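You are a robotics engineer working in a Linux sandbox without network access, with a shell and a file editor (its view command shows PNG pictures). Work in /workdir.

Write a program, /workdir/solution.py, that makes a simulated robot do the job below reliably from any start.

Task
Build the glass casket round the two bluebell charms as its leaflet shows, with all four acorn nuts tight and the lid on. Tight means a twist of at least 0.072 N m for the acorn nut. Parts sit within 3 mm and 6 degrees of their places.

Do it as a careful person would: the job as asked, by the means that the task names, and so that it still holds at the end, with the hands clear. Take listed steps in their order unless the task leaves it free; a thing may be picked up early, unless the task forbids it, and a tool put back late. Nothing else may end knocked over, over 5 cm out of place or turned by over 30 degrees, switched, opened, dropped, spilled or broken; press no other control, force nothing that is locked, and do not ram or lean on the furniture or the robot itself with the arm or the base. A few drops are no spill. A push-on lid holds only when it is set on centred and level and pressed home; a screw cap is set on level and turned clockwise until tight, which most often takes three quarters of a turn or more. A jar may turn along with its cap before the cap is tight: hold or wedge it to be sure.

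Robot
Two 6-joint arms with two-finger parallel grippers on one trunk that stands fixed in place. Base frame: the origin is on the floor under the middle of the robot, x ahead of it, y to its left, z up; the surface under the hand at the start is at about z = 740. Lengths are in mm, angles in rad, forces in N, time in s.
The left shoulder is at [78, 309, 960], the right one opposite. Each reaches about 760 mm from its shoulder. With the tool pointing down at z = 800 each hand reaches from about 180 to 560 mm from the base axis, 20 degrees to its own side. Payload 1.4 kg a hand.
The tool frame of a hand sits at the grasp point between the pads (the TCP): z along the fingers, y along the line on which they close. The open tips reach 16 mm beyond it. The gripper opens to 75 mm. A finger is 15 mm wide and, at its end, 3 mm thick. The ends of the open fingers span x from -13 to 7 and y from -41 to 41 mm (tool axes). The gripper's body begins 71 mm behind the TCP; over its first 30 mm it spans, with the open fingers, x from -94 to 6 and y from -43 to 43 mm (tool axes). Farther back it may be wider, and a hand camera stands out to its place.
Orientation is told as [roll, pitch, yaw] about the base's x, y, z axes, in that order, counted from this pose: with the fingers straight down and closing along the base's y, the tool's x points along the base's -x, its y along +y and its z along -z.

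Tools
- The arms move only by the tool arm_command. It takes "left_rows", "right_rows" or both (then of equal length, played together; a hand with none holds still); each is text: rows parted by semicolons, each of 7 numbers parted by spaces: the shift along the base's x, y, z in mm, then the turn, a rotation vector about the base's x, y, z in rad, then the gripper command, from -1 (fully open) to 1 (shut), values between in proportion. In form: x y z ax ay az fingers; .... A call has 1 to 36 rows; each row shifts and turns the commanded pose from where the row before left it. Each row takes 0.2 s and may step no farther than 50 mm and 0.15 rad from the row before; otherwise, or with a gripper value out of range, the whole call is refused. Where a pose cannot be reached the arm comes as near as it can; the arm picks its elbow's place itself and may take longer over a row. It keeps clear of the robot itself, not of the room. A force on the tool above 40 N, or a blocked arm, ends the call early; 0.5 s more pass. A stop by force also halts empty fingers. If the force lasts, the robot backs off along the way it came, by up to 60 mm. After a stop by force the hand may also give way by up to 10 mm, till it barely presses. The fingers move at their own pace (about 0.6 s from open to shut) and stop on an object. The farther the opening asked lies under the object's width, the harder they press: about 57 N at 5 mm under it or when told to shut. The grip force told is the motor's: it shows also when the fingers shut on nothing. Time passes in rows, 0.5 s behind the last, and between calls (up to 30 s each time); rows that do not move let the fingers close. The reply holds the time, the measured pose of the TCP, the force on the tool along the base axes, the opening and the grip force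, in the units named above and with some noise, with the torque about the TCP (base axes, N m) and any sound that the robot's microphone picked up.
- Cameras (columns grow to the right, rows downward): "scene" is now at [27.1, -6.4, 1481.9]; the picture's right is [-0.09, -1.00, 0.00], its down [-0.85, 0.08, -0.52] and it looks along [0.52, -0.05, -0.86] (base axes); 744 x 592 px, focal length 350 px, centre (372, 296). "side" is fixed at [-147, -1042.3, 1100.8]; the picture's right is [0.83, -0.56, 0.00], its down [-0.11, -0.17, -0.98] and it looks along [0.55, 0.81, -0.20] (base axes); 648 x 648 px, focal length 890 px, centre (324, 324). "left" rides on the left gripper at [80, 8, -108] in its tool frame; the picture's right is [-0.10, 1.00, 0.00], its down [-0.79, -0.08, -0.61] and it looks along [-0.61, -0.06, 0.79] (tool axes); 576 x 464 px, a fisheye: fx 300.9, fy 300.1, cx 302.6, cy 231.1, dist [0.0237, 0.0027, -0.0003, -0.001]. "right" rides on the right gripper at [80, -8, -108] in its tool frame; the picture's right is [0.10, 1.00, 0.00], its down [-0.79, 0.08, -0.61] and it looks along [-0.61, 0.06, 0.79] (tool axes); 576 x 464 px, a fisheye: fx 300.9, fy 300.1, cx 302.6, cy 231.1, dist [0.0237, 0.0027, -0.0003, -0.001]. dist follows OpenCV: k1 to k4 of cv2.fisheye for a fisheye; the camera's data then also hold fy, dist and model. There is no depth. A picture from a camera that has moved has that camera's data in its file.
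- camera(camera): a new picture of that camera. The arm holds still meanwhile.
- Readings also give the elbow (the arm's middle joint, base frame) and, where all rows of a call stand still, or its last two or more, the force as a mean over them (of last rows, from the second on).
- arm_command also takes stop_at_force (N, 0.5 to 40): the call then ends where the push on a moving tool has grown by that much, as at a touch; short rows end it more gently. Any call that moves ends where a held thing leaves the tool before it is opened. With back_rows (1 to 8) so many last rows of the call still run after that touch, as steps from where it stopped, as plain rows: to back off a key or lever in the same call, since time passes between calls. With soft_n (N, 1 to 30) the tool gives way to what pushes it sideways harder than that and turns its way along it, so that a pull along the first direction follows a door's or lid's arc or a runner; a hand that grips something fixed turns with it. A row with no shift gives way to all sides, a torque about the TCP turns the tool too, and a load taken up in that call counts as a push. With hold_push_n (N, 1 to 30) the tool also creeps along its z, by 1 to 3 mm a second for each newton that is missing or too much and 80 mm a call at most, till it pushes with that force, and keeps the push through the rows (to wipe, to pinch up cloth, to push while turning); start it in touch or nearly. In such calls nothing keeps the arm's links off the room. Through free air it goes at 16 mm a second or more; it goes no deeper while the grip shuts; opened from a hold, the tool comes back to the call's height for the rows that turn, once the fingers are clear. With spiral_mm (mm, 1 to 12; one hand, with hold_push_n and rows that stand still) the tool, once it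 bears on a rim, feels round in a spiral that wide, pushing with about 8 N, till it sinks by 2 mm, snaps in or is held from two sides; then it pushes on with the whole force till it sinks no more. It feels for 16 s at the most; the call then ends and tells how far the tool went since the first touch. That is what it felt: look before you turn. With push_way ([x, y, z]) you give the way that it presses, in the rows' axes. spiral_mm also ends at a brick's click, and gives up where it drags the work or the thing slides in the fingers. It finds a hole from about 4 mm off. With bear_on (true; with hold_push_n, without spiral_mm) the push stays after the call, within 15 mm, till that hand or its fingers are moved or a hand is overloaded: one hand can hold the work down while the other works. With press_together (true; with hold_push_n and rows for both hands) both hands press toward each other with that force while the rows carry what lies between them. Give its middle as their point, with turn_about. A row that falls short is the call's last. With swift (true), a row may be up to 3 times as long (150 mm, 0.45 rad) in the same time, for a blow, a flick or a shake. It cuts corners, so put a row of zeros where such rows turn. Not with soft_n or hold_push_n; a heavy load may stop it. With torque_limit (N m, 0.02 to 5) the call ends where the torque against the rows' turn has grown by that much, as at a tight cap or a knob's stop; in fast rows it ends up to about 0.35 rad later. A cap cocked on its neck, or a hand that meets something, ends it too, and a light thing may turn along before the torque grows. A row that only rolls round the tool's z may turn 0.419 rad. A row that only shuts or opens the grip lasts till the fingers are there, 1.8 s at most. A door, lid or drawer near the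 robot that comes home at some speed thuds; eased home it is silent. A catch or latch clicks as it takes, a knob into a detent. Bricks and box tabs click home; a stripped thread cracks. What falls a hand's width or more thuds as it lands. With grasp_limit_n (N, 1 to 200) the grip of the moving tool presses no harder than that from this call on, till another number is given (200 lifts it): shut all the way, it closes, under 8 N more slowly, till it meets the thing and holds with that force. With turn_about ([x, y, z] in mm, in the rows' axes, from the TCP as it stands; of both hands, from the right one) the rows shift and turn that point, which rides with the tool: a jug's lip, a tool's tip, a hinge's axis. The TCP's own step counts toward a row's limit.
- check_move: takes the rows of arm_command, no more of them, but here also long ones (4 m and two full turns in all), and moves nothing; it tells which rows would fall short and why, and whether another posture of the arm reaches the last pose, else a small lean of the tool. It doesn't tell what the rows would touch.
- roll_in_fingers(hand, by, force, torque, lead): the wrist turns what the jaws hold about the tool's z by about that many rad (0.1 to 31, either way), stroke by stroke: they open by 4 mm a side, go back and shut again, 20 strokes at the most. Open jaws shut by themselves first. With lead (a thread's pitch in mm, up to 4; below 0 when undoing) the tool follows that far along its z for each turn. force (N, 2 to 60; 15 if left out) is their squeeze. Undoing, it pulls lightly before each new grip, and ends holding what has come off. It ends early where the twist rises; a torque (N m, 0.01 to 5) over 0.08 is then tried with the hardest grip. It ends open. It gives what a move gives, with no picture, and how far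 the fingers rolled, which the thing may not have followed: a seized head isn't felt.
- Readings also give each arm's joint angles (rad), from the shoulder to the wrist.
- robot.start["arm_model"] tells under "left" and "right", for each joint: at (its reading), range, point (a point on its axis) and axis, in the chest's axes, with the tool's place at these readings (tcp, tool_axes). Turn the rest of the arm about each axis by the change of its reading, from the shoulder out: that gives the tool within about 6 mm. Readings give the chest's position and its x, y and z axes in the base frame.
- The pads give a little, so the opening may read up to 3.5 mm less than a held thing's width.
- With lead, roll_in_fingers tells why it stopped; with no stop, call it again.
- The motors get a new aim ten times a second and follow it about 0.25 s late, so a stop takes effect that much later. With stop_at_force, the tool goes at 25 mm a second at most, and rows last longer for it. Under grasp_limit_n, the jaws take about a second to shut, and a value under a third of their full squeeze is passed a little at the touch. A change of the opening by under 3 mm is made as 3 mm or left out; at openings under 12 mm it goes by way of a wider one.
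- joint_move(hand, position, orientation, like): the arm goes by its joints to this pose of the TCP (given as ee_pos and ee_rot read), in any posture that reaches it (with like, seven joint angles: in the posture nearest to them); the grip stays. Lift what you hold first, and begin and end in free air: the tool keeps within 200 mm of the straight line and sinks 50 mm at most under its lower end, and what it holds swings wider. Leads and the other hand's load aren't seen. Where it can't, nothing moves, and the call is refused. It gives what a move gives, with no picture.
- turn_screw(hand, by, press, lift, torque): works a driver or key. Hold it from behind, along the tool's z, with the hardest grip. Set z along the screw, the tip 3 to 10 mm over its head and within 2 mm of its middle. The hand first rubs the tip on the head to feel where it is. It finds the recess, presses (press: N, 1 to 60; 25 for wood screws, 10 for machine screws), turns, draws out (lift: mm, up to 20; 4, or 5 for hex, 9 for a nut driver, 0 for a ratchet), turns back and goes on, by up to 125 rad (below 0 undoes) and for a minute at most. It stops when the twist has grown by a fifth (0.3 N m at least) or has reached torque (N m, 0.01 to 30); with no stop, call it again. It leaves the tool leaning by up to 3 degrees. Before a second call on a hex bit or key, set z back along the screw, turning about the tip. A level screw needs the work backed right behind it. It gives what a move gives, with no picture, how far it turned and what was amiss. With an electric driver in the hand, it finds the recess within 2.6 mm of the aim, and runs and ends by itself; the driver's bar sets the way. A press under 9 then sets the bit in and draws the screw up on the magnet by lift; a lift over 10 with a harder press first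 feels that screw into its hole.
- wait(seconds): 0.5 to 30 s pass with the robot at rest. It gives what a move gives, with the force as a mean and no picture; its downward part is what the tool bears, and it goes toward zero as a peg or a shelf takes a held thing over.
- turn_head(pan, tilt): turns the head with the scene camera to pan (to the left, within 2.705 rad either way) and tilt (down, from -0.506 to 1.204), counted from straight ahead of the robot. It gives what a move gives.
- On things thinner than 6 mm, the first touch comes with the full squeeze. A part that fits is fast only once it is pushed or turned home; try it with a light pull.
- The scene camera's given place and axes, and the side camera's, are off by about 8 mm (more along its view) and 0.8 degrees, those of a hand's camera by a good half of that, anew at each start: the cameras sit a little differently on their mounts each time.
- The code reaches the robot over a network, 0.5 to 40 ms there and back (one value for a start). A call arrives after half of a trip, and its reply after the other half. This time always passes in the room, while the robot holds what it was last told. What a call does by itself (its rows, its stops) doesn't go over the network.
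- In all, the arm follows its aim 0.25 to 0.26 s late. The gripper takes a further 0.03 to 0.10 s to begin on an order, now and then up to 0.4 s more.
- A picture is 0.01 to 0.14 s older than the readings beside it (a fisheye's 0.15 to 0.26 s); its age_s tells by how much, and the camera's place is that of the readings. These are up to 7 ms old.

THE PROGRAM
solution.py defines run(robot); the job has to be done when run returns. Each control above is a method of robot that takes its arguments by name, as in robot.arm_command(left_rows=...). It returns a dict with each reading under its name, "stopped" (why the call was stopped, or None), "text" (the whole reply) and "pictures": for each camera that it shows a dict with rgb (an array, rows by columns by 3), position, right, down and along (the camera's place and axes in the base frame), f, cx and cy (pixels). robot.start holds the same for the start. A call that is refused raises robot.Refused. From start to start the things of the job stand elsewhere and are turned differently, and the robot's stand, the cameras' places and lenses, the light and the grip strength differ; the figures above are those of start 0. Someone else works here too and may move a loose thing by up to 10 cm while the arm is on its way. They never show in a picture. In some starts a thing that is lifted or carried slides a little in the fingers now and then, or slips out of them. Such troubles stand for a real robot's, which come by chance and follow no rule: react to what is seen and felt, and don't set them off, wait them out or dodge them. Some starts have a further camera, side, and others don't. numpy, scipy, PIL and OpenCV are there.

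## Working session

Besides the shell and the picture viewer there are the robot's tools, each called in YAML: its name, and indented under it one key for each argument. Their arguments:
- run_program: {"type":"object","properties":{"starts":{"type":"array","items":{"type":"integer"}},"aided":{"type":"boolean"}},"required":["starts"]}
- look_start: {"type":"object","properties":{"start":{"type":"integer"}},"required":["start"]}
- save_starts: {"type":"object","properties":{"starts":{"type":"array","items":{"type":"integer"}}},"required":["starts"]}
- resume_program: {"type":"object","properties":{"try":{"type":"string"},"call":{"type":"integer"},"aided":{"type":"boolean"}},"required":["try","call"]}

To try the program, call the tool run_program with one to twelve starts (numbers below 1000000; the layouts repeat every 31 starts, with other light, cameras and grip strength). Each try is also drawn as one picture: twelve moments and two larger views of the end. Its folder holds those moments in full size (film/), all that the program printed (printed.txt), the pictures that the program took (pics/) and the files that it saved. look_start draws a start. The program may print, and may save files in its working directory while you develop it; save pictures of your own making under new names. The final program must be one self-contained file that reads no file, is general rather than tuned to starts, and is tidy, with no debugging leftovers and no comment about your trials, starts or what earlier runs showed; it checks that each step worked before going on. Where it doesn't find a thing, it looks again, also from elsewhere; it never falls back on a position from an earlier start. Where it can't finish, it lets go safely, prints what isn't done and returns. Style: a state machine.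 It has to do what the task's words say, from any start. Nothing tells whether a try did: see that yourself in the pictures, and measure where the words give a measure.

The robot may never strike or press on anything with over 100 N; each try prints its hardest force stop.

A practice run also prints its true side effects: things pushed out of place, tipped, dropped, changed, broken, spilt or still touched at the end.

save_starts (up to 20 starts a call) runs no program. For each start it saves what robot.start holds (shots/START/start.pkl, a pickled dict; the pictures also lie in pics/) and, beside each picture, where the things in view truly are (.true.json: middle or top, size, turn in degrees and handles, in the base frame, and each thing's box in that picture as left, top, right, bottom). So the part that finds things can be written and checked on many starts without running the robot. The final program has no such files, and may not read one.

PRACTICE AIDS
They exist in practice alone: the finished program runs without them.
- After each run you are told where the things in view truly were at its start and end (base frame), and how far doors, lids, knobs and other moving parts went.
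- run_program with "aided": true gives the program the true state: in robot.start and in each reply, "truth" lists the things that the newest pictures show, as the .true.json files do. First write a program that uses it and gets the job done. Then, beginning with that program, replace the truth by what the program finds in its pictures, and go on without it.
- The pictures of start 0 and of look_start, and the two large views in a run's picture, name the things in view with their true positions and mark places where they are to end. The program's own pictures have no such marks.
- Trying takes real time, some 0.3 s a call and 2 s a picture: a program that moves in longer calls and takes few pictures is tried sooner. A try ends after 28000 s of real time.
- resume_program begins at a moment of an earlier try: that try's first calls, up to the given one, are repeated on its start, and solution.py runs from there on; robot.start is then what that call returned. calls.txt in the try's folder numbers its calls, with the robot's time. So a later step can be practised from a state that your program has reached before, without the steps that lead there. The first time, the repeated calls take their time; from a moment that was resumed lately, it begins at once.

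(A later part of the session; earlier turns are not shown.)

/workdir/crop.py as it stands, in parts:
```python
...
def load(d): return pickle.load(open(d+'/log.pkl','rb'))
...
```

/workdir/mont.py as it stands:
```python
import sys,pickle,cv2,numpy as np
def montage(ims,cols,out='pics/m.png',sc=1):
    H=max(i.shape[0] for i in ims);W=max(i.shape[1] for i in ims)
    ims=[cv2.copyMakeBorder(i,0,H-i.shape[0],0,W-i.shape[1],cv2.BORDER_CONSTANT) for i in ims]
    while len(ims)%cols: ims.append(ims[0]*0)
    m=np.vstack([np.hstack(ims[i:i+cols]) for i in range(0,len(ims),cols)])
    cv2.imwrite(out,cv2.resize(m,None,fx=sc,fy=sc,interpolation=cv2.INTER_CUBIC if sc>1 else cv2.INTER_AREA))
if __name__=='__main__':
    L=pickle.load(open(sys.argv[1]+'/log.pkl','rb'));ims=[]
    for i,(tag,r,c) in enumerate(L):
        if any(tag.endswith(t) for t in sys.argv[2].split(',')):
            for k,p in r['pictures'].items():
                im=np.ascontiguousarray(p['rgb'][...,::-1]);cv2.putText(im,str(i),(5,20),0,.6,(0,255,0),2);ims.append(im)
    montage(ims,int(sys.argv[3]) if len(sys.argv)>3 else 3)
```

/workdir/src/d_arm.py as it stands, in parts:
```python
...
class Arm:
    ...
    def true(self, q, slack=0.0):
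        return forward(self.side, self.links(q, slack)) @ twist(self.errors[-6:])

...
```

```bash
cd /workdir; cat src/d_arm.py; cat dev/dbg.py dev/x1.py; cat lib.py
```

```text
# ---------------------------------------------------------------- one arm

# Joint zeros, give under gravity, play (shoulder turn, two wrist joints), and the tool's seat.
ERROR_SPREAD = np.r_[np.r_[[2.5] * 6, 0.15, 0.15, 0.6, 0.6, 0.1, 0.1, 0.1] * DEG, [0.8] * 3, [0.25 * DEG] * 3]
ERROR_GUESS = np.r_[np.r_[[0] * 6, 0.08, 0.08, 0.1, 0.1, -0.15, 0, 0] * DEG, [0] * 6]
PLAY = 0.15 * DEG


def error_basis(side, q, slack):
    """Matrix that turns the error parameters into link angles minus motor angles."""
    torque = gravity_torques(side, q)
    basis = np.c_[np.eye(6), np.diag(torque - (0, 10, 4.8, 0, 0, 0))[:, 1:5], np.zeros((6, 3))]
    basis[0, 10] = slack
    basis[3, 11], basis[4, 12] = np.tanh(torque[3:5] / 0.04)
    return basis


class Arm:
    """Moves a hand to true poses. `aim` is the commanded pose in the motors' own reckoning."""

    def __init__(self, rig, name):
        self.rig, self.name, self.side = rig, name, 1 if name == "left" else -1
        self.errors = ERROR_GUESS.copy()
        self.mount = nominal_mount(self.side)
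        self.q, self.slack, self.grip, self.load = None, 0.0, -1.0, None
        self.note(rig.robot.start)
        self.aim, self.aim_known = self.reading, False

    def note(self, reply):
        roll, pitch, yaw = reply[self.name + "_ee_rot"]
        self.reading = pose(rz(yaw) @ ry(pitch) @ rx(roll) @ DOWN, reply[self.name + "_ee_pos"])
        q = inverse(self.side, self.reading)[0]
        if self.q is not None:
            self.slack = np.clip(self.slack + (q[0] - self.q[0]) / PLAY, -1, 1)
        self.q, self.gap = q, reply[self.name + "_finger_gap"]
        self.force = np.array(reply[self.name + "_force"])

    def links(self, q, slack=0.0):
        return q + error_basis(self.side, q, slack) @ self.errors[:-6]

    def true(self, q, slack=0.0):
        return forward(self.side, self.links(q, slack)) @ twist(self.errors[-6:])

    @property
    def pose(self):
        return self.true(self.q, self.slack)

    def motors(self, T):
        links = inverse(self.side, T @ inv(twist(self.errors[-6:])))[0]
        q = links - self.errors[:6]
        return q + links - self.links(q)

    def spare(self, T):
        """Reach to spare at a pose, in mm; it is negative, too, near the end of a joint's range."""
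        links, reach = inverse(self.side, T)
        q = links - self.errors[:6]
        room = min((q - JOINT_LOW).min(), (JOINT_HIGH - q).min()) - 0.06
        extension = norm(FOREARM) * np.cos(q[2] - np.arctan2(FOREARM[2], FOREARM[0]))
        motor_reach = UPPER_ARM + norm(FOREARM) - np.sqrt(UPPER_ARM ** 2 + FOREARM @ FOREARM + 2 * UPPER_ARM * extension)
        return min(reach, motor_reach, 1000 * room)

    def azimuth(self, p):
        d = np.asarray(p)[:2] - shoulder(self.side)[:2]
        return np.arctan2(d[1], d[0])

    def distance(self, p):
        return norm(np.asarray(p)[:2] - shoulder(self.side)[:2])

    def rows(self, aims, hold):
        rows = []
        for aim in aims:
            rows.append(" ".join("%.5f" % v for v in (*between(self.aim, aim), self.grip)))
            self.aim = aim
        return rows + ["0 0 0 0 0 0 %.5f" % self.grip] * hold

    def send(self, aims, hold=2, **options):
        """Plays a row for each aim. Returns why the robot stopped early, or None."""
        rows = self.rows(aims, hold)
        for i in range(0, len(rows), 36):
            reply = self.rig.call("arm_command", **{self.name + "_rows": ";".join(rows[i:i + 36])}, **options)
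            if reply["stopped"]:
                break
        if reply["stopped"] or set(options) & {"hold_push_n", "soft_n"}:
            self.lose_aim()
        return reply["stopped"]

    def lose_aim(self):
        self.aim, self.aim_known = self.reading, False

    def regain_aim(self):
        """In free air, sets the commanded pose to a known one."""
        if self.aim_known:
            return
        R = self.reading[:3, :3] @ DOWN
        angles = [np.arctan2(R[2, 1], R[2, 2]), -np.arcsin(R[2, 0]), np.arctan2(R[1, 0], R[0, 0])]
        aim = self.reading
        try:
            self.rig.call("joint_move", hand=self.name, position=aim[:3, 3].tolist(),
                          orientation=[float(a) for a in angles], like=np.insert(self.q, 2, 0).tolist())
            self.aim, self.aim_known = aim, True
        except self.rig.robot.Refused:
            self.lose_aim()

    def swing(self, goals, pace=36.0, hold=2):
        """Goes through the poses by the joints."""
        aims, q0 = [], inverse(self.side, self.aim)[0]
        for goal in goals:
            q1 = self.motors(goal)
            way = [forward(self.side, q0 + (q1 - q0) * u) for u in np.linspace(0, 1, 7)]
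            steps = np.array([between(a, b) for a, b in zip(way, way[1:])]) * 6
            length = max(norm(steps[:, :3], axis=1).max(), norm(steps[:, 3:], axis=1).max() * 290)
            aims += [forward(self.side, q0 + (q1 - q0) * u) for u in eased(length, pace)]
            q0 = q1
        stopped = self.send(aims, hold)
        lag = between(self.aim, self.reading)
        if norm(lag[:3]) > 11 or norm(lag[3:]) > 2.5 * DEG:
            self.lose_aim()
        return stopped

    def glide(self, goal, pace=12.0, hold=2, start=None, **options):
        """Moves the aim along a straight line by as much as lies between `start` (the hand) and the goal."""
        start = self.pose if start is None else start
        step = between(start, goal)
        first, aims = forward(self.side, self.motors(start)), []
        for u in eased(max(norm(step[:3]), norm(step[3:]) * 200), pace):
            there = forward(self.side, self.motors(moved(start, step * u)))
            aims.append(pose(there[:3, :3] @ first[:3, :3].T @ self.aim[:3, :3],
                             self.aim[:3, 3] + there[:3, 3] - first[:3, 3]))
        return self.send(aims, hold, **options)

    def nudge(self, move, **options):
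        return self.glide(shift(*move) @ self.pose, **options)

    def settle(self, goal, within=(1.0, 1.0, 2.0), turn=0.6 * DEG, tries=6, axes=np.eye(3)):
        """Corrects the hand's place until it is within the bounds along the given axes."""
        for _ in range(tries):
            now = self.pose
            miss = (goal[:3, 3] - now[:3, 3]) @ axes
            if (abs(miss) < within).all() and norm(log(goal[:3, :3] @ now[:3, :3].T)) < turn:
                return True
            miss *= abs(miss) > 0.5 * np.array(within)
            if self.glide(pose(goal[:3, :3], now[:3, 3] + axes @ miss), hold=1):
                break
        return False

    def open_to(self, gap):
        self.grip = float(np.clip(1 - gap / 37.5, -1, 1))
        self.send([], hold=2)

    def shut(self, force):
        self.grip = 1.0
        self.send([], hold=2, grasp_limit_n=force)
        return self.gap

    def look(self):
        view = View(self.rig.robot.camera(camera=self.name)["pictures"][self.name])
        view.arm, view.q, view.slack, view.gap = self, self.q, self.slack, self.gap
        view.pose = self.pose @ self.mount
        for solid in gripper_solids(self.gap):
            view.hide(apply(inv(self.mount), solid))
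        return view

    def find_mount(self, views):
        """Finds the camera's true seat from the open fingers in its pictures."""
        shape, nominal = open_gripper_shape(self.side), nominal_mount(self.side)
        spread, bare = (6, 6, 6, 0.01, 0.01, 0.01), [View(view.picture) for view in views]
        for view in bare:
            view.pose = nominal
        guesses = [shift(*nominal[:3, 2] * z) for z in range(-15, 16, 3)]
        seat = best(refine([view], shape, guess, spread, prior=np.eye(4))
                    for view in bare[:3] for guess in slide(view, shape, guesses, 20)[:3])
        seat = refine(bare, shape, seat.pose, spread, 3, np.eye(4))
        self.mount = inv(seat.pose) @ nominal
        return seat.score


def eased(length, pace):
    """Fractions of a way, in steps no longer than `pace`, with a gentle start and end."""
    count = int(np.ceil(length / pace + 1e-9))
    if count < 3:
        return np.arange(1, count + 1) / count
    steps = np.r_[0.4, np.ones(count), 0.6, 0.25]
    return np.cumsum(steps) / steps.sum()


# ---------------------------------------------------------------- both arms and their calibration

class Rig:
    """The robot. Sightings of parts that rest on the table tell how far its arms are from their readings."""

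    def __init__(self, robot):
        self.robot = robot
        self.arms = [Arm(self, "left"), Arm(self, "right")]
        self.left, self.right = self.arms
        self.anchors, self.sightings = [], []
        self.covariance = np.diag(np.tile(ERROR_SPREAD, 2) ** 2)

    def call(self, control, **arguments):
        self.reply = getattr(self.robot, control)(**arguments)
        for arm in self.arms:
            arm.note(self.reply)
        return self.reply

    def other(self, arm):
        return self.arms[arm is self.left]

    def _misfit(self, arm, q, slack, seen, anchor):
        """Where a part was seen relative to its anchor, and how that changes with the parameters."""
        n = len(ERROR_SPREAD)
        basis = error_basis(arm.side, q, slack)
        end, points, axes = chain(arm.side, q + basis @ arm.errors[:-6])
        tool = end @ twist(arm.errors[-6:])
        T, W = tool @ arm.mount @ seen, flat(*self.anchors[anchor])
        p, R = T[:3, 3], tool[:3, :3]
        J, i, k = np.zeros((6, 2 * n + 3 * len(self.anchors))), n * self.arms.index(arm), 2 * n + 3 * anchor
        J[:, i:i + n - 6] = np.c_[np.cross(axes, p - points), axes].T @ basis
        J[:3, i + n - 6:i + n - 3] = J[3:, i + n - 3:i + n] = R
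        J[:3, i + n - 3:i + n] = np.cross(R.T, p - tool[:3, 3]).T
        J[0, k] = J[1, k + 1] = J[5, k + 2] = -1
        return between(W, T), J

    def learn(self, view, fit, level, anchor=None):
        """Takes in a sighting of a part lying at that level. Returns its anchor: a new one if it has moved."""
        noise = np.linalg.inv(fit.information + np.diag([0.1] * 3 + [1e3] * 3))
        noise = 3 * noise + np.diag([0.45] * 3 + [0.07 * DEG] * 3) ** 2
        sighting = (view.arm, view.q, view.slack, inv(view.pose) @ fit.pose)
        if anchor is not None:
            miss, J = self._misfit(*sighting, anchor)
            if miss @ np.linalg.solve(J @ self.covariance @ J.T + noise, miss) > 90:
                anchor = None
        if anchor is None:
            anchor = len(self.anchors)
            self.anchors.append(np.array([*fit.pose[:2, 3], level, heading(fit.pose)]))
        self.sightings.append((*sighting, anchor, np.linalg.inv(noise)))
        self._solve()
        view.pose = view.arm.true(view.q, view.slack) @ view.arm.mount
        fit.pose = view.pose @ sighting[3]
        return anchor

    def _solve(self):
        n = len(ERROR_SPREAD)
        prior = np.r_[np.tile(ERROR_SPREAD, 2), np.tile([300, 300, 3], len(self.anchors))] ** -2.0
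        for _ in range(12):
            H, g = np.diag(prior), np.zeros(len(prior))
            g[:2 * n] = prior[:2 * n] * np.concatenate([arm.errors - ERROR_GUESS for arm in self.arms])
            for *sighting, weight in self.sightings:
                miss, J = self._misfit(*sighting)
                used = np.flatnonzero(J.any(0))
                JW = J[:, used].T @ weight / np.sqrt(1 + miss @ weight @ miss / 12)
                H[np.ix_(used, used)] += JW @ J[:, used]
                g[used] += JW @ miss
            self.covariance = np.linalg.inv(H)
            step = -self.covariance @ g
            for arm, change in zip(self.arms, step[:2 * n].reshape(2, n)):
                arm.errors += change
            for anchor, change in zip(self.anchors, step[2 * n:].reshape(-1, 3)):
                anchor[[0, 1, 3]] += change
            if -step @ g < 0.3:
                break
import pickle, time, traceback
np.set_printoptions(precision=2, suppress=True, linewidth=170)
LOG=[]
def say(*a): print('[%d]'%CALLS[0],*[np.round(x,2) if isinstance(x,(float,np.floating)) else x for x in a])
CALLS=[0]
def show(T): return '(%.1f %.1f %.1f yaw %.1f slant %.1f)'%(*T[:3,3],heading(T)/DEG,slant(T)/DEG)
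class Spy:
    def __init__(s,r): s.r=r; s.start=r.start; s.Refused=r.Refused; s.truth={}; s.see(r.start)
    def see(s,rep):
        if rep.get('truth'): s.last_truth=rep['truth']
    def __getattr__(s,n):
        def f(**k):
            CALLS[0]+=1
            rep=getattr(s.r,n)(**k); s.see(rep)
            if rep.get('stopped'): say('STOP',n,rep['stopped'])
            return rep
        return f
_look=Arm.look
def look(self,*a,**k):
    v=_look(self,*a,**k); v.index=CALLS[0]
    LOG.append(dict(index=v.index,arm=self.name,q=v.q,slack=v.slack,gap=v.gap,pose=v.pose,mount=self.mount,errors=self.errors.copy(),lens={k:x for k,x in v.picture.items() if k!='rgb'}))
    return v
Arm.look=look
def dump(): pickle.dump(LOG,open('log.pkl','wb'))
def low(T): return apply(T,[(0,41,16),(0,-41,16),(95,0,-108),(-94,43,-71),(-94,-43,-71)])[:,2].min()
def run(robot):
    robot=Spy(robot);rig=Rig(robot);rng=np.random.default_rng(1)
    for a in rig.arms: a.swing([hand_pose((250,450*a.side,980),.5*a.side)])
    robot.camera(camera='scene');tr={t['name']:t for t in robot.last_truth}
    P={n:flat(*tr[n]['centre'][:2],z,tr[n]['yaw']*DEG) for n,z in(('casket base',740),('casket rim',757.6),('casket lid',740),('velvet cushion',740))}
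    c=np.mean([t['centre'] for t in robot.last_truth if t['name'] in('long pane','short pane')],0);P['rack']=flat(*c[:2],740,tr['long pane']['yaw']*DEG)
    S={'casket base':base_shape(),'casket rim':rim_shape(),'casket lid':lid_shape(),'velvet cushion':cushion_shape(),'rack':rack_shape()}
    A={};data=[]
    for a,names in((rig.left,['casket base','velvet cushion','rack']),(rig.right,['casket base','casket rim','casket lid'])):
        k=0;views=[]
        while k<40:
            t=P[names[k%3]][:3,3]
            T=hand_pose((0,0,0),a.azimuth(t)+rng.uniform(-2,2),rng.uniform(-.5,.8),rng.uniform(-.3,.3))
            T[:3,3]=t-T[:3,:3]@[rng.uniform(-10,40),rng.uniform(-20,20),rng.uniform(70,130)]
            if a.spare(T)<18 or low(T)<830 or T[0,3]>640 or T[0,3]<260: continue
            q0,q1=a.q,a.motors(T)
            if min(low(forward(a.side,q0+(q1-q0)*u)) for u in np.linspace(0,1,9))<825: continue
            a.swing([T]);v=a.look();views.append(v);k+=1
            if k==3: say('mount',a.find_mount(views),untwist(inv(nominal_mount(a.side))@a.mount))
            if k<4: continue
            for n in names:
                G=inv(v.pose)@P[n]
                if len(edge_pixels(v,S[n],G)[0])<.6*len(S[n].edges(inv(G)[:3,3])[0]) or norm(G[:3,3])>280: continue
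                t0=time.time();f=search(v,S[n],G,40 if k<8 else 10)
                if f.score<.35: say('bad',n,f.score);continue
                E=untwist(inv(P[n])@v.pose@f.T);old=A.get(n);t1=time.time()
                A[n]=rig.learn(v,f,P[n][2,3],old);P[n]=flat(*rig.anchors[A[n]]);data.append((a.name,v.q,v.slack,f.T,f.information,n,v.index))
                say(a.name,n[-5:],f.score,E[:3],E[3:]/DEG,A[n],t1-t0,time.time()-t1,'lag',a.reading[:3,3]-a.aim[:3,3])
        say('mount',a.find_mount(views),untwist(inv(nominal_mount(a.side))@a.mount));say(a.errors[:13]/DEG,a.errors[13:16],a.errors[16:]/DEG)
        a.swing([hand_pose((250,450*a.side,980),.5*a.side)])
    for n in P: say(n,show(P[n]))
    pickle.dump((data,{a.name:a.mount for a in rig.arms},P),open('data.pkl','wb'));dump()
import glob,pickle,json,sys,os,time
for f in sorted(glob.glob('/workdir/src/*.py')): exec(compile(open(f).read(),f,'exec'))
np.set_printoptions(precision=2,suppress=True,linewidth=170)
from mont import montage
def show(T): return '(%.1f %.1f %.1f yaw %.1f slant %.1f)'%(*T[:3,3],heading(T)/DEG,slant(T)/DEG)
_logs={}
def logof(run):
    if run not in _logs: _logs[run]={e['index']:e for e in pickle.load(open(f'/workdir/runs/{run}/log.pkl','rb'))}
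    return _logs[run]
def picfile(run,i):
    calls=[l.split() for l in open(f'/workdir/runs/{run}/calls.txt')];cams=[int(c[0]) for c in calls if 'camera' in c]
    fs=sorted([f for f in glob.glob(f'/workdir/runs/{run}/pics/*.png') if int(os.path.basename(f).split('_')[0])>0],key=lambda f:int(os.path.basename(f).split('_')[0]))
    if len(fs)==len(cams): return fs[cams.index(i)]
    p=logof(run)[i]['lens']['position']
    return min(fs,key=lambda f:norm(np.array(json.load(open(f[:-4]+'.json')).get('position',(0,0,0)))-p))
def getview(run,i):
    e=logof(run)[i];f=picfile(run,i)
    v=View({**e['lens'],'rgb':np.ascontiguousarray(cv2.imread(f)[...,::-1])});v.pose=e['pose'];v.e=e
    if 'mount' in e:
        v.gap=e['gap']
        for s in gripper_solids(e['gap']): v.hide(apply(inv(e['mount']),s))
    return v
def zoom(v,box,s,gain=1.3):
    x0,y0,x1,y1=box
    a=cv2.warpAffine(np.ascontiguousarray(v.rgb[...,::-1]),np.array([[1/s,0,x0],[0,1/s,y0]]),(int((x1-x0)*s),int((y1-y0)*s)),flags=cv2.INTER_CUBIC|cv2.WARP_INVERSE_MAP)
    return (255*(a/255.)**(1/gain)).astype(np.uint8)
def dots(a,uv,box,s,col,r=1):
    for u in np.reshape(uv,(-1,2)): cv2.circle(a,tuple(np.round((u-box[:2])*s*8).astype(int)),int(8*r),col,-1,cv2.LINE_AA,3)
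def draw(v,shape,T,s=None,box=None,gain=1.3,W=750):
    P,uv,t,n=edge_pixels(v,shape,T);off,st=nearest_edges(v,uv,t,n,2,1)
    box=np.array((*(uv.min(0)-10),*(uv.max(0)+10)) if box is None else box,float)
    s=s or W/max(box[2]-box[0],(box[3]-box[1])*1.3)
    a=zoom(v,box,s,gain);ok=(abs(off)<.7)&(st>0);dots(a,uv[ok],box,s,(0,255,0));dots(a,uv[~ok],box,s,(0,0,255));return a
```

View /workdir/start0/pics/000_scene.png

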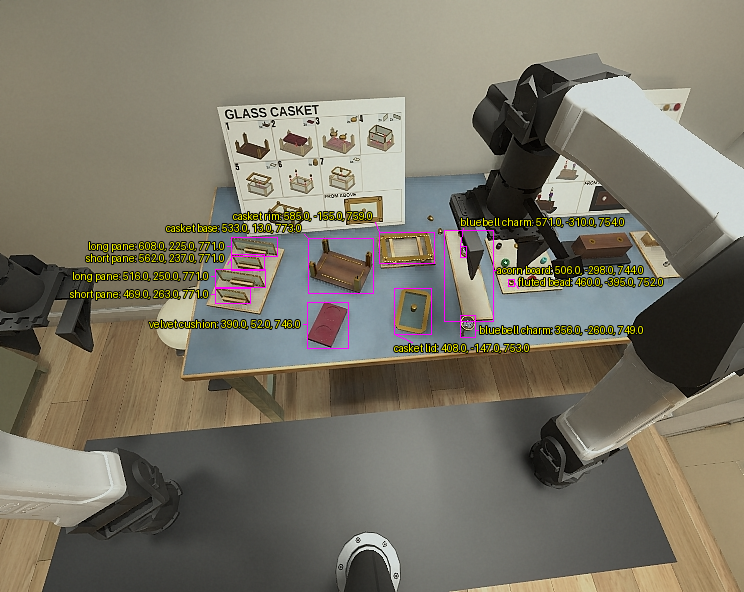

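```bash
cd /workdir; cat lst.py mont.py show.py crop.py; ls runs; ls shots/3 shots/3/pics; cat shots/3/pics/*scene*.true.json | python3 -c "
import json,sys
d=json.load(sys.stdin)
for t in (d if isinstance(d,list) else d['things']): print(t)
"; cat runs/011_start8/calls.txt | head -20
```

```text
import json,glob,sys,pickle,numpy as np
for s in range(31):
    seen={}
    for f in sorted(glob.glob(f'shots/{s}/pics/*.true.json')):
        for t in json.load(open(f))['things']:
            seen[(t['name'],tuple(t['centre']))]=t
    out=[]
    for k,t in sorted(seen.items()):
        n={'acorn nut':'N','bluebell charm':'C','casket base':'B','casket lid':'L','casket rim':'R','long pane':'LP','short pane':'SP','velvet cushion':'V','acorn board':'AB','fluted bead':None,'rim board':None}.get(t['name'],t['name'])
        if n is None: continue
        c=t['centre']
        if n in('N','C'): out.append(f"{n}({c[0]:.0f},{c[1]:.0f},{c[2]:.0f} t{t['tilt']})")
        elif n in ('LP','SP'): out.append(f"{n}({c[0]:.0f},{c[1]:.0f})")
        else: out.append(f"{n}({c[0]:.0f},{c[1]:.0f} y{t['yaw']:.0f})")
    print(s,' '.join(out))
import sys,pickle,cv2,numpy as np
def montage(ims,cols,out='pics/m.png',sc=1):
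    H=max(i.shape[0] for i in ims);W=max(i.shape[1] for i in ims)
    ims=[cv2.copyMakeBorder(i,0,H-i.shape[0],0,W-i.shape[1],cv2.BORDER_CONSTANT) for i in ims]
    while len(ims)%cols: ims.append(ims[0]*0)
    m=np.vstack([np.hstack(ims[i:i+cols]) for i in range(0,len(ims),cols)])
    cv2.imwrite(out,cv2.resize(m,None,fx=sc,fy=sc,interpolation=cv2.INTER_CUBIC if sc>1 else cv2.INTER_AREA))
if __name__=='__main__':
    L=pickle.load(open(sys.argv[1]+'/log.pkl','rb'));ims=[]
    for i,(tag,r,c) in enumerate(L):
        if any(tag.endswith(t) for t in sys.argv[2].split(',')):
            for k,p in r['pictures'].items():
                im=np.ascontiguousarray(p['rgb'][...,::-1]);cv2.putText(im,str(i),(5,20),0,.6,(0,255,0),2);ims.append(im)
    montage(ims,int(sys.argv[3]) if len(sys.argv)>3 else 3)
import json,glob,sys,pickle,numpy as np
for s in range(31):
    seen={}
    for f in sorted(glob.glob(f'shots/{s}/pics/*.true.json')):
        for t in json.load(open(f))['things']:
            seen[(t['name'],tuple(t['centre']))]=t
    if s in map(int,sys.argv[1:]):
      print('start',s)
      for k,t in sorted(seen.items()):
        print('  ',t['name'],t['centre'],t['size'],t['yaw'],t['tilt'],t['foot_top_z'],{k:v for k,v in t.items() if k not in('name','centre','size','yaw','tilt','foot_top_z','box')})
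import pickle,cv2,numpy as np
from mont import montage
def load(d): return pickle.load(open(d+'/log.pkl','rb'))
def pic(L,i): return list(L[i][1]['pictures'].values())[0]
def crop(p,cx,cy,w,h,s,flip=False,gain=1):
    a=p['rgb'][...,::-1]
    M=np.array([[1/s,0,cx-w/2],[0,1/s,cy-h/2]])
    a=cv2.warpAffine(np.ascontiguousarray(a),M,(int(w*s),int(h*s)),flags=cv2.INTER_LANCZOS4|cv2.WARP_INVERSE_MAP)
    a=np.clip(255*(a/255.)**(1/gain),0,255).astype(np.uint8)
    return np.ascontiguousarray(a[::-1,::-1]) if flip else a
003_start3
004_start3
005_start3
006_start3
006_start8
007_start8
008_start8
009_start8
010_start8
011_start18
011_start3
011_start8
shots/3:
pics
start.pkl

shots/3/pics:
000_left.json
000_left.png
000_left.true.json
000_right.json
000_right.png
000_right.true.json
000_scene.json
000_scene.png
000_scene.true.json
000_side.json
000_side.png
000_side.true.json
{'name': 'casket base', 'centre': [569.0, 60.0, 773.0], 'size': [130.0, 90.0, 67.0], 'yaw': 93.0, 'tilt': 0, 'foot_top_z': [740.0, 807.0], 'box': [340, 214, 389, 253]}
{'name': 'velvet cushion', 'centre': [460.0, 72.0, 746.0], 'size': [98.0, 58.0, 12.0], 'yaw': 80.0, 'tilt': 0, 'foot_top_z': [740.0, 752.0], 'box': [338, 260, 379, 287]}
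{'name': 'bluebell charm', 'centre': [715.0, -251.0, 746.0], 'size': [34.0, 52.0, 12.0], 'yaw': 82.0, 'tilt': 0, 'foot_top_z': [740.0, 752.0], 'box': [466, 196, 478, 210]}
{'name': 'bluebell charm', 'centre': [660.0, -382.0, 746.0], 'size': [34.0, 52.0, 12.0], 'yaw': 86.0, 'tilt': 0, 'foot_top_z': [740.0, 752.0], 'box': [513, 213, 522, 226]}
{'name': 'long pane', 'centre': [509.0, 225.0, 771.0], 'size': [108.0, 3.0, 46.0], 'yaw': -100.0, 'tilt': 0, 'foot_top_z': [748.0, 793.0], 'box': [280, 242, 323, 259]}
{'name': 'short pane', 'centre': [462.0, 233.0, 771.0], 'size': [68.0, 3.0, 46.0], 'yaw': -100.0, 'tilt': 0, 'foot_top_z': [748.0, 793.0], 'box': [281, 259, 310, 273]}
{'name': 'long pane', 'centre': [414.0, 241.0, 771.0], 'size': [108.0, 3.0, 46.0], 'yaw': -100.0, 'tilt': 0, 'foot_top_z': [748.0, 793.0], 'box': [267, 273, 312, 290]}
{'name': 'short pane', 'centre': [367.0, 249.0, 771.0], 'size': [68.0, 3.0, 46.0], 'yaw': -100.0, 'tilt': 0, 'foot_top_z': [748.0, 793.0], 'box': [268, 291, 299, 305]}
{'name': 'casket rim', 'centre': [586.0, -115.0, 759.0], 'size': [128.0, 88.0, 4.0], 'yaw': -81.0, 'tilt': 0, 'foot_top_z': [757.0, 761.0], 'box': [403, 219, 455, 249]}
{'name': 'casket lid', 'centre': [398.0, -65.0, 753.0], 'size': [112.0, 72.0, 26.0], 'yaw': 165.0, 'tilt': 0, 'foot_top_z': [740.0, 766.0], 'box': [392, 275, 428, 318]}
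{'name': 'acorn nut', 'centre': [422.0, -248.0, 754.0], 'size': [13.0, 13.0, 18.0], 'yaw': 59.0, 'tilt': 90, 'foot_top_z': [745.0, 763.0], 'box': [479, 285, 486, 292]}
{'name': 'acorn nut', 'centre': [353.0, -335.0, 747.0], 'size': [13.0, 13.0, 18.0], 'yaw': 147.0, 'tilt': 90, 'foot_top_z': [740.0, 753.0], 'box': [519, 311, 525, 318]}
{'name': 'acorn nut', 'centre': [492.0, -306.0, 746.0], 'size': [13.0, 13.0, 18.0], 'yaw': -142.0, 'tilt': 90, 'foot_top_z': [737.0, 755.0]}
{'name': 'acorn nut', 'centre': [530.0, -209.0, 749.0], 'size': [13.0, 13.0, 18.0], 'yaw': 82.0, 'tilt': 0, 'foot_top_z': [740.0, 758.0]}
{'name': 'acorn board', 'centre': [514.0, -260.0, 744.0], 'size': [70.0, 270.0, 8.0], 'yaw': -92.0, 'tilt': 0, 'foot_top_z': [740.0, 748.0], 'box': [466, 220, 501, 306]}
{'name': 'fluted bead', 'centre': [460.0, -395.0, 752.0], 'size': [15.0, 15.0, 9.0], 'yaw': 0.0, 'tilt': 0, 'foot_top_z': [748.0, 757.0], 'box': [535, 274, 542, 280]}
1 2.6 s arm_command
2 5.7 s arm_command
3 5.8 s camera
4 11.4 s arm_command
5 11.4 s camera
6 18.0 s arm_command
7 18.0 s camera
8 21.2 s arm_command
9 21.2 s camera
10 24.2 s arm_command
11 24.2 s camera
12 28.7 s arm_command
13 28.8 s camera
14 33.7 s arm_command
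15 33.7 s camera
16 39.2 s arm_command
17 39.2 s camera
18 43.7 s arm_command
19 43.7 s camera
20 46.4 s arm_command
```

```bash
cd /workdir; python3 - <<'E'
import json,glob,numpy as np
for s in range(31):
    seen={}
    for f in sorted(glob.glob(f'shots/{s}/pics/*.true.json')):
        for t in json.load(open(f))['things']:
            seen[(t['name'],tuple(t['centre']))]=t
    out=[]
    for k,t in sorted(seen.items()):
        c=t['centre'];n={'acorn nut':'N','bluebell charm':'C'}.get(t['name'])
        if n: out.append(f"{n}({c[0]:.0f},{c[1]:.0f},{c[2]:.0f} t{t['tilt']} r{np.hypot(c[0]-60,c[1]+300):.0f})")
    print(s,' '.join(out))
E
```

```text
0 N(515,-321,755 t90 r455) N(617,-306,755 t90 r557) N(642,-256,747 t90 r584) N(685,-240,747 t90 r628) C(356,-260,749 t19 r299) C(571,-310,754 t0 r511)
1 N(344,-1,747 t90 r412) N(368,93,747 t90 r499) N(373,-114,747 t90 r364) N(548,-251,746 t90 r490) C(355,-48,746 t0 r388) C(773,-202,752 t19 r720)
2 N(280,-231,747 t90 r231) N(312,-151,747 t90 r293) N(362,44,747 t90 r458) N(387,3,747 t90 r446) C(312,-345,746 t0 r256) C(694,-154,746 t0 r651)
3 N(353,-335,747 t90 r295) N(422,-248,754 t90 r366) N(492,-306,746 t90 r432) N(530,-209,749 t0 r479) C(660,-382,746 t0 r606) C(715,-251,746 t0 r657)
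4 N(383,-331,747 t90 r324) N(476,-39,747 t90 r491) N(492,13,747 t90 r533) N(784,-171,747 t90 r735) C(539,-181,746 t0 r494) C(572,-293,754 t0 r512)
5 N(305,-47,747 t90 r352) N(349,1,747 t90 r417) N(402,-449,747 t90 r373) N(517,-472,747 t90 r488) C(192,-229,754 t0 r150) C(301,-411,754 t0 r265)
6 N(347,96,747 t90 r489) N(408,-176,755 t90 r369) N(417,88,747 t90 r527) N(726,-98,747 t90 r696) C(359,-230,746 t0 r307) C(481,-31,746 t0 r500)
7 N(344,114,747 t90 r502) N(493,-28,747 t90 r511) N(537,-104,755 t90 r516) N(606,106,747 t90 r680) C(372,-183,753 t23 r333) C(683,-122,746 t0 r648)
8 N(344,-255,747 t90 r288) N(345,-317,747 t90 r286) N(617,-33,747 t90 r618) N(707,-235,747 t90 r650) C(350,-378,746 t0 r300) C(640,-301,754 t0 r580)
9 N(327,-19,747 t90 r388) N(372,-161,747 t90 r342) N(531,-282,755 t90 r471) N(680,-196,747 t90 r629) C(343,-212,746 t0 r296) C(385,-291,754 t0 r325)
10 N(320,-201,747 t90 r278) N(417,-255,755 t90 r360) N(449,-151,747 t90 r417) N(759,-273,747 t90 r700) C(389,-338,746 t0 r331) C(763,-210,746 t0 r709)
11 N(341,-247,747 t90 r286) N(370,-178,747 t90 r333) N(693,-265,747 t90 r634) N(704,-219,747 t90 r649) C(343,-83,746 t0 r357) C(572,-337,754 t0 r513)
12 N(343,-325,747 t90 r284) N(346,72,747 t90 r469) N(452,-102,747 t90 r439) N(499,-112,747 t90 r478) C(325,-215,746 t0 r278) C(754,-188,746 t0 r703)
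13 N(389,-248,747 t90 r333) N(443,-228,749 t0 r390) N(526,-303,755 t90 r466) N(619,-316,755 t90 r559) C(442,-317,754 t0 r382) C(447,-189,746 t0 r403)
14 N(334,-237,747 t90 r281) N(505,-77,747 t90 r498) N(506,-161,747 t90 r467) N(541,-250,754 t90 r484) C(354,-67,746 t0 r375) C(429,-229,754 t28 r376)
15 N(334,-270,747 t90 r276) N(343,-16,747 t90 r401) N(438,-89,747 t90 r433) N(750,-249,747 t90 r692) C(340,-389,746 t0 r294) C(467,-141,746 t0 r437)
16 N(333,-222,747 t90 r284) N(384,-166,747 t90 r351) N(484,-154,747 t90 r448) N(753,-327,747 t90 r694) C(383,-329,746 t0 r324) C(588,-226,754 t0 r533)
17 N(360,-435,747 t90 r329) N(400,-394,747 t90 r353) N(445,-298,755 t90 r385) N(450,-210,747 t90 r400) C(644,-300,750 t20 r584) C(699,-164,746 t0 r653)
18 N(413,5,747 t90 r467) N(501,-255,755 t90 r443) N(531,-278,755 t90 r472) C(316,-429,746 t0 r287) C(376,-192,746 t0 r334)
19 N(302,-115,747 t90 r305) N(362,-173,746 t90 r328) N(435,197,747 t90 r623) N(557,-157,746 t90 r517) C(361,-111,746 t0 r355) C(726,-136,746 t0 r686)
20 N(473,27,747 t90 r527) N(511,61,747 t90 r578) N(520,11,747 t90 r555) N(746,-143,747 t90 r704) C(380,-203,746 t0 r334) C(395,25,746 t0 r467)
21 N(306,122,747 t90 r488) N(345,78,747 t90 r473) N(498,-202,755 t90 r449) N(531,-228,755 t90 r476) C(375,-169,754 t0 r341) C(599,-164,746 t0 r556)
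22 N(285,-73,747 t90 r320) N(518,-450,747 t90 r482) N(519,-384,747 t90 r467) N(545,-103,747 t90 r523) C(339,-229,754 t0 r288) C(640,-61,746 t0 r627)
23 N(288,-148,747 t90 r274) N(318,-239,747 t90 r265) N(404,-20,747 t90 r444) N(448,0,747 t90 r490) C(328,4,746 t0 r405) C(607,-264,754 t0 r548)
24 N(327,-51,747 t90 r365) N(387,-325,747 t90 r328) N(496,54,747 t90 r562) N(606,-291,746 t90 r546) C(351,-119,746 t0 r343) C(607,-238,754 t0 r551)
25 N(344,-216,747 t90 r296) N(424,-26,747 t90 r456) N(543,-283,754 t90 r483) N(550,-334,746 t90 r491) C(364,-424,746 t0 r328) C(767,-330,746 t0 r708)
26 N(335,48,747 t90 r444) N(387,-259,755 t90 r330) N(521,-263,755 t90 r462) N(764,-185,747 t90 r713) C(337,-283,746 t0 r278) C(786,-254,746 t0 r727)
27 N(333,-175,747 t90 r300) N(380,-172,747 t90 r345) N(509,-119,747 t90 r484) N(600,-215,755 t90 r547) C(448,-131,746 t0 r423) C(728,-297,746 t0 r668)
28 N(340,-226,747 t90 r290) N(464,-48,747 t90 r476) N(493,-109,747 t90 r473) N(708,-339,747 t90 r649) C(351,-369,746 t0 r299) C(665,-249,748 t5 r607)
29 N(306,29,747 t90 r411) N(320,73,747 t90 r455) N(351,31,747 t90 r441) N(585,-194,755 t90 r536) C(305,-247,746 t0 r251) C(758,-160,746 t0 r712)
30 N(233,-76,747 t90 r283) N(285,-133,755 t90 r280) N(378,150,747 t90 r551) N(447,-197,749 t0 r400) C(296,-59,746 t0 r337) C(707,-116,746 t0 r673)
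```

```bash
cd /workdir; python3 - <<'E'
import cv2,numpy as np
from mont import montage
ims=[]
for s in (1,4,6,10,12,15,16,19,20,25,26,29):
    a=cv2.imread(f'shots/{s}/pics/000_scene.png')
    a=cv2.resize(a[120:380,200:680],None,fx=1.05,fy=1.05,interpolation=cv2.INTER_CUBIC);cv2.putText(a,str(s),(5,20),0,.7,(0,0,255),2);ims.append(a)
montage(ims,3)
E
```

```text
(no output)
```

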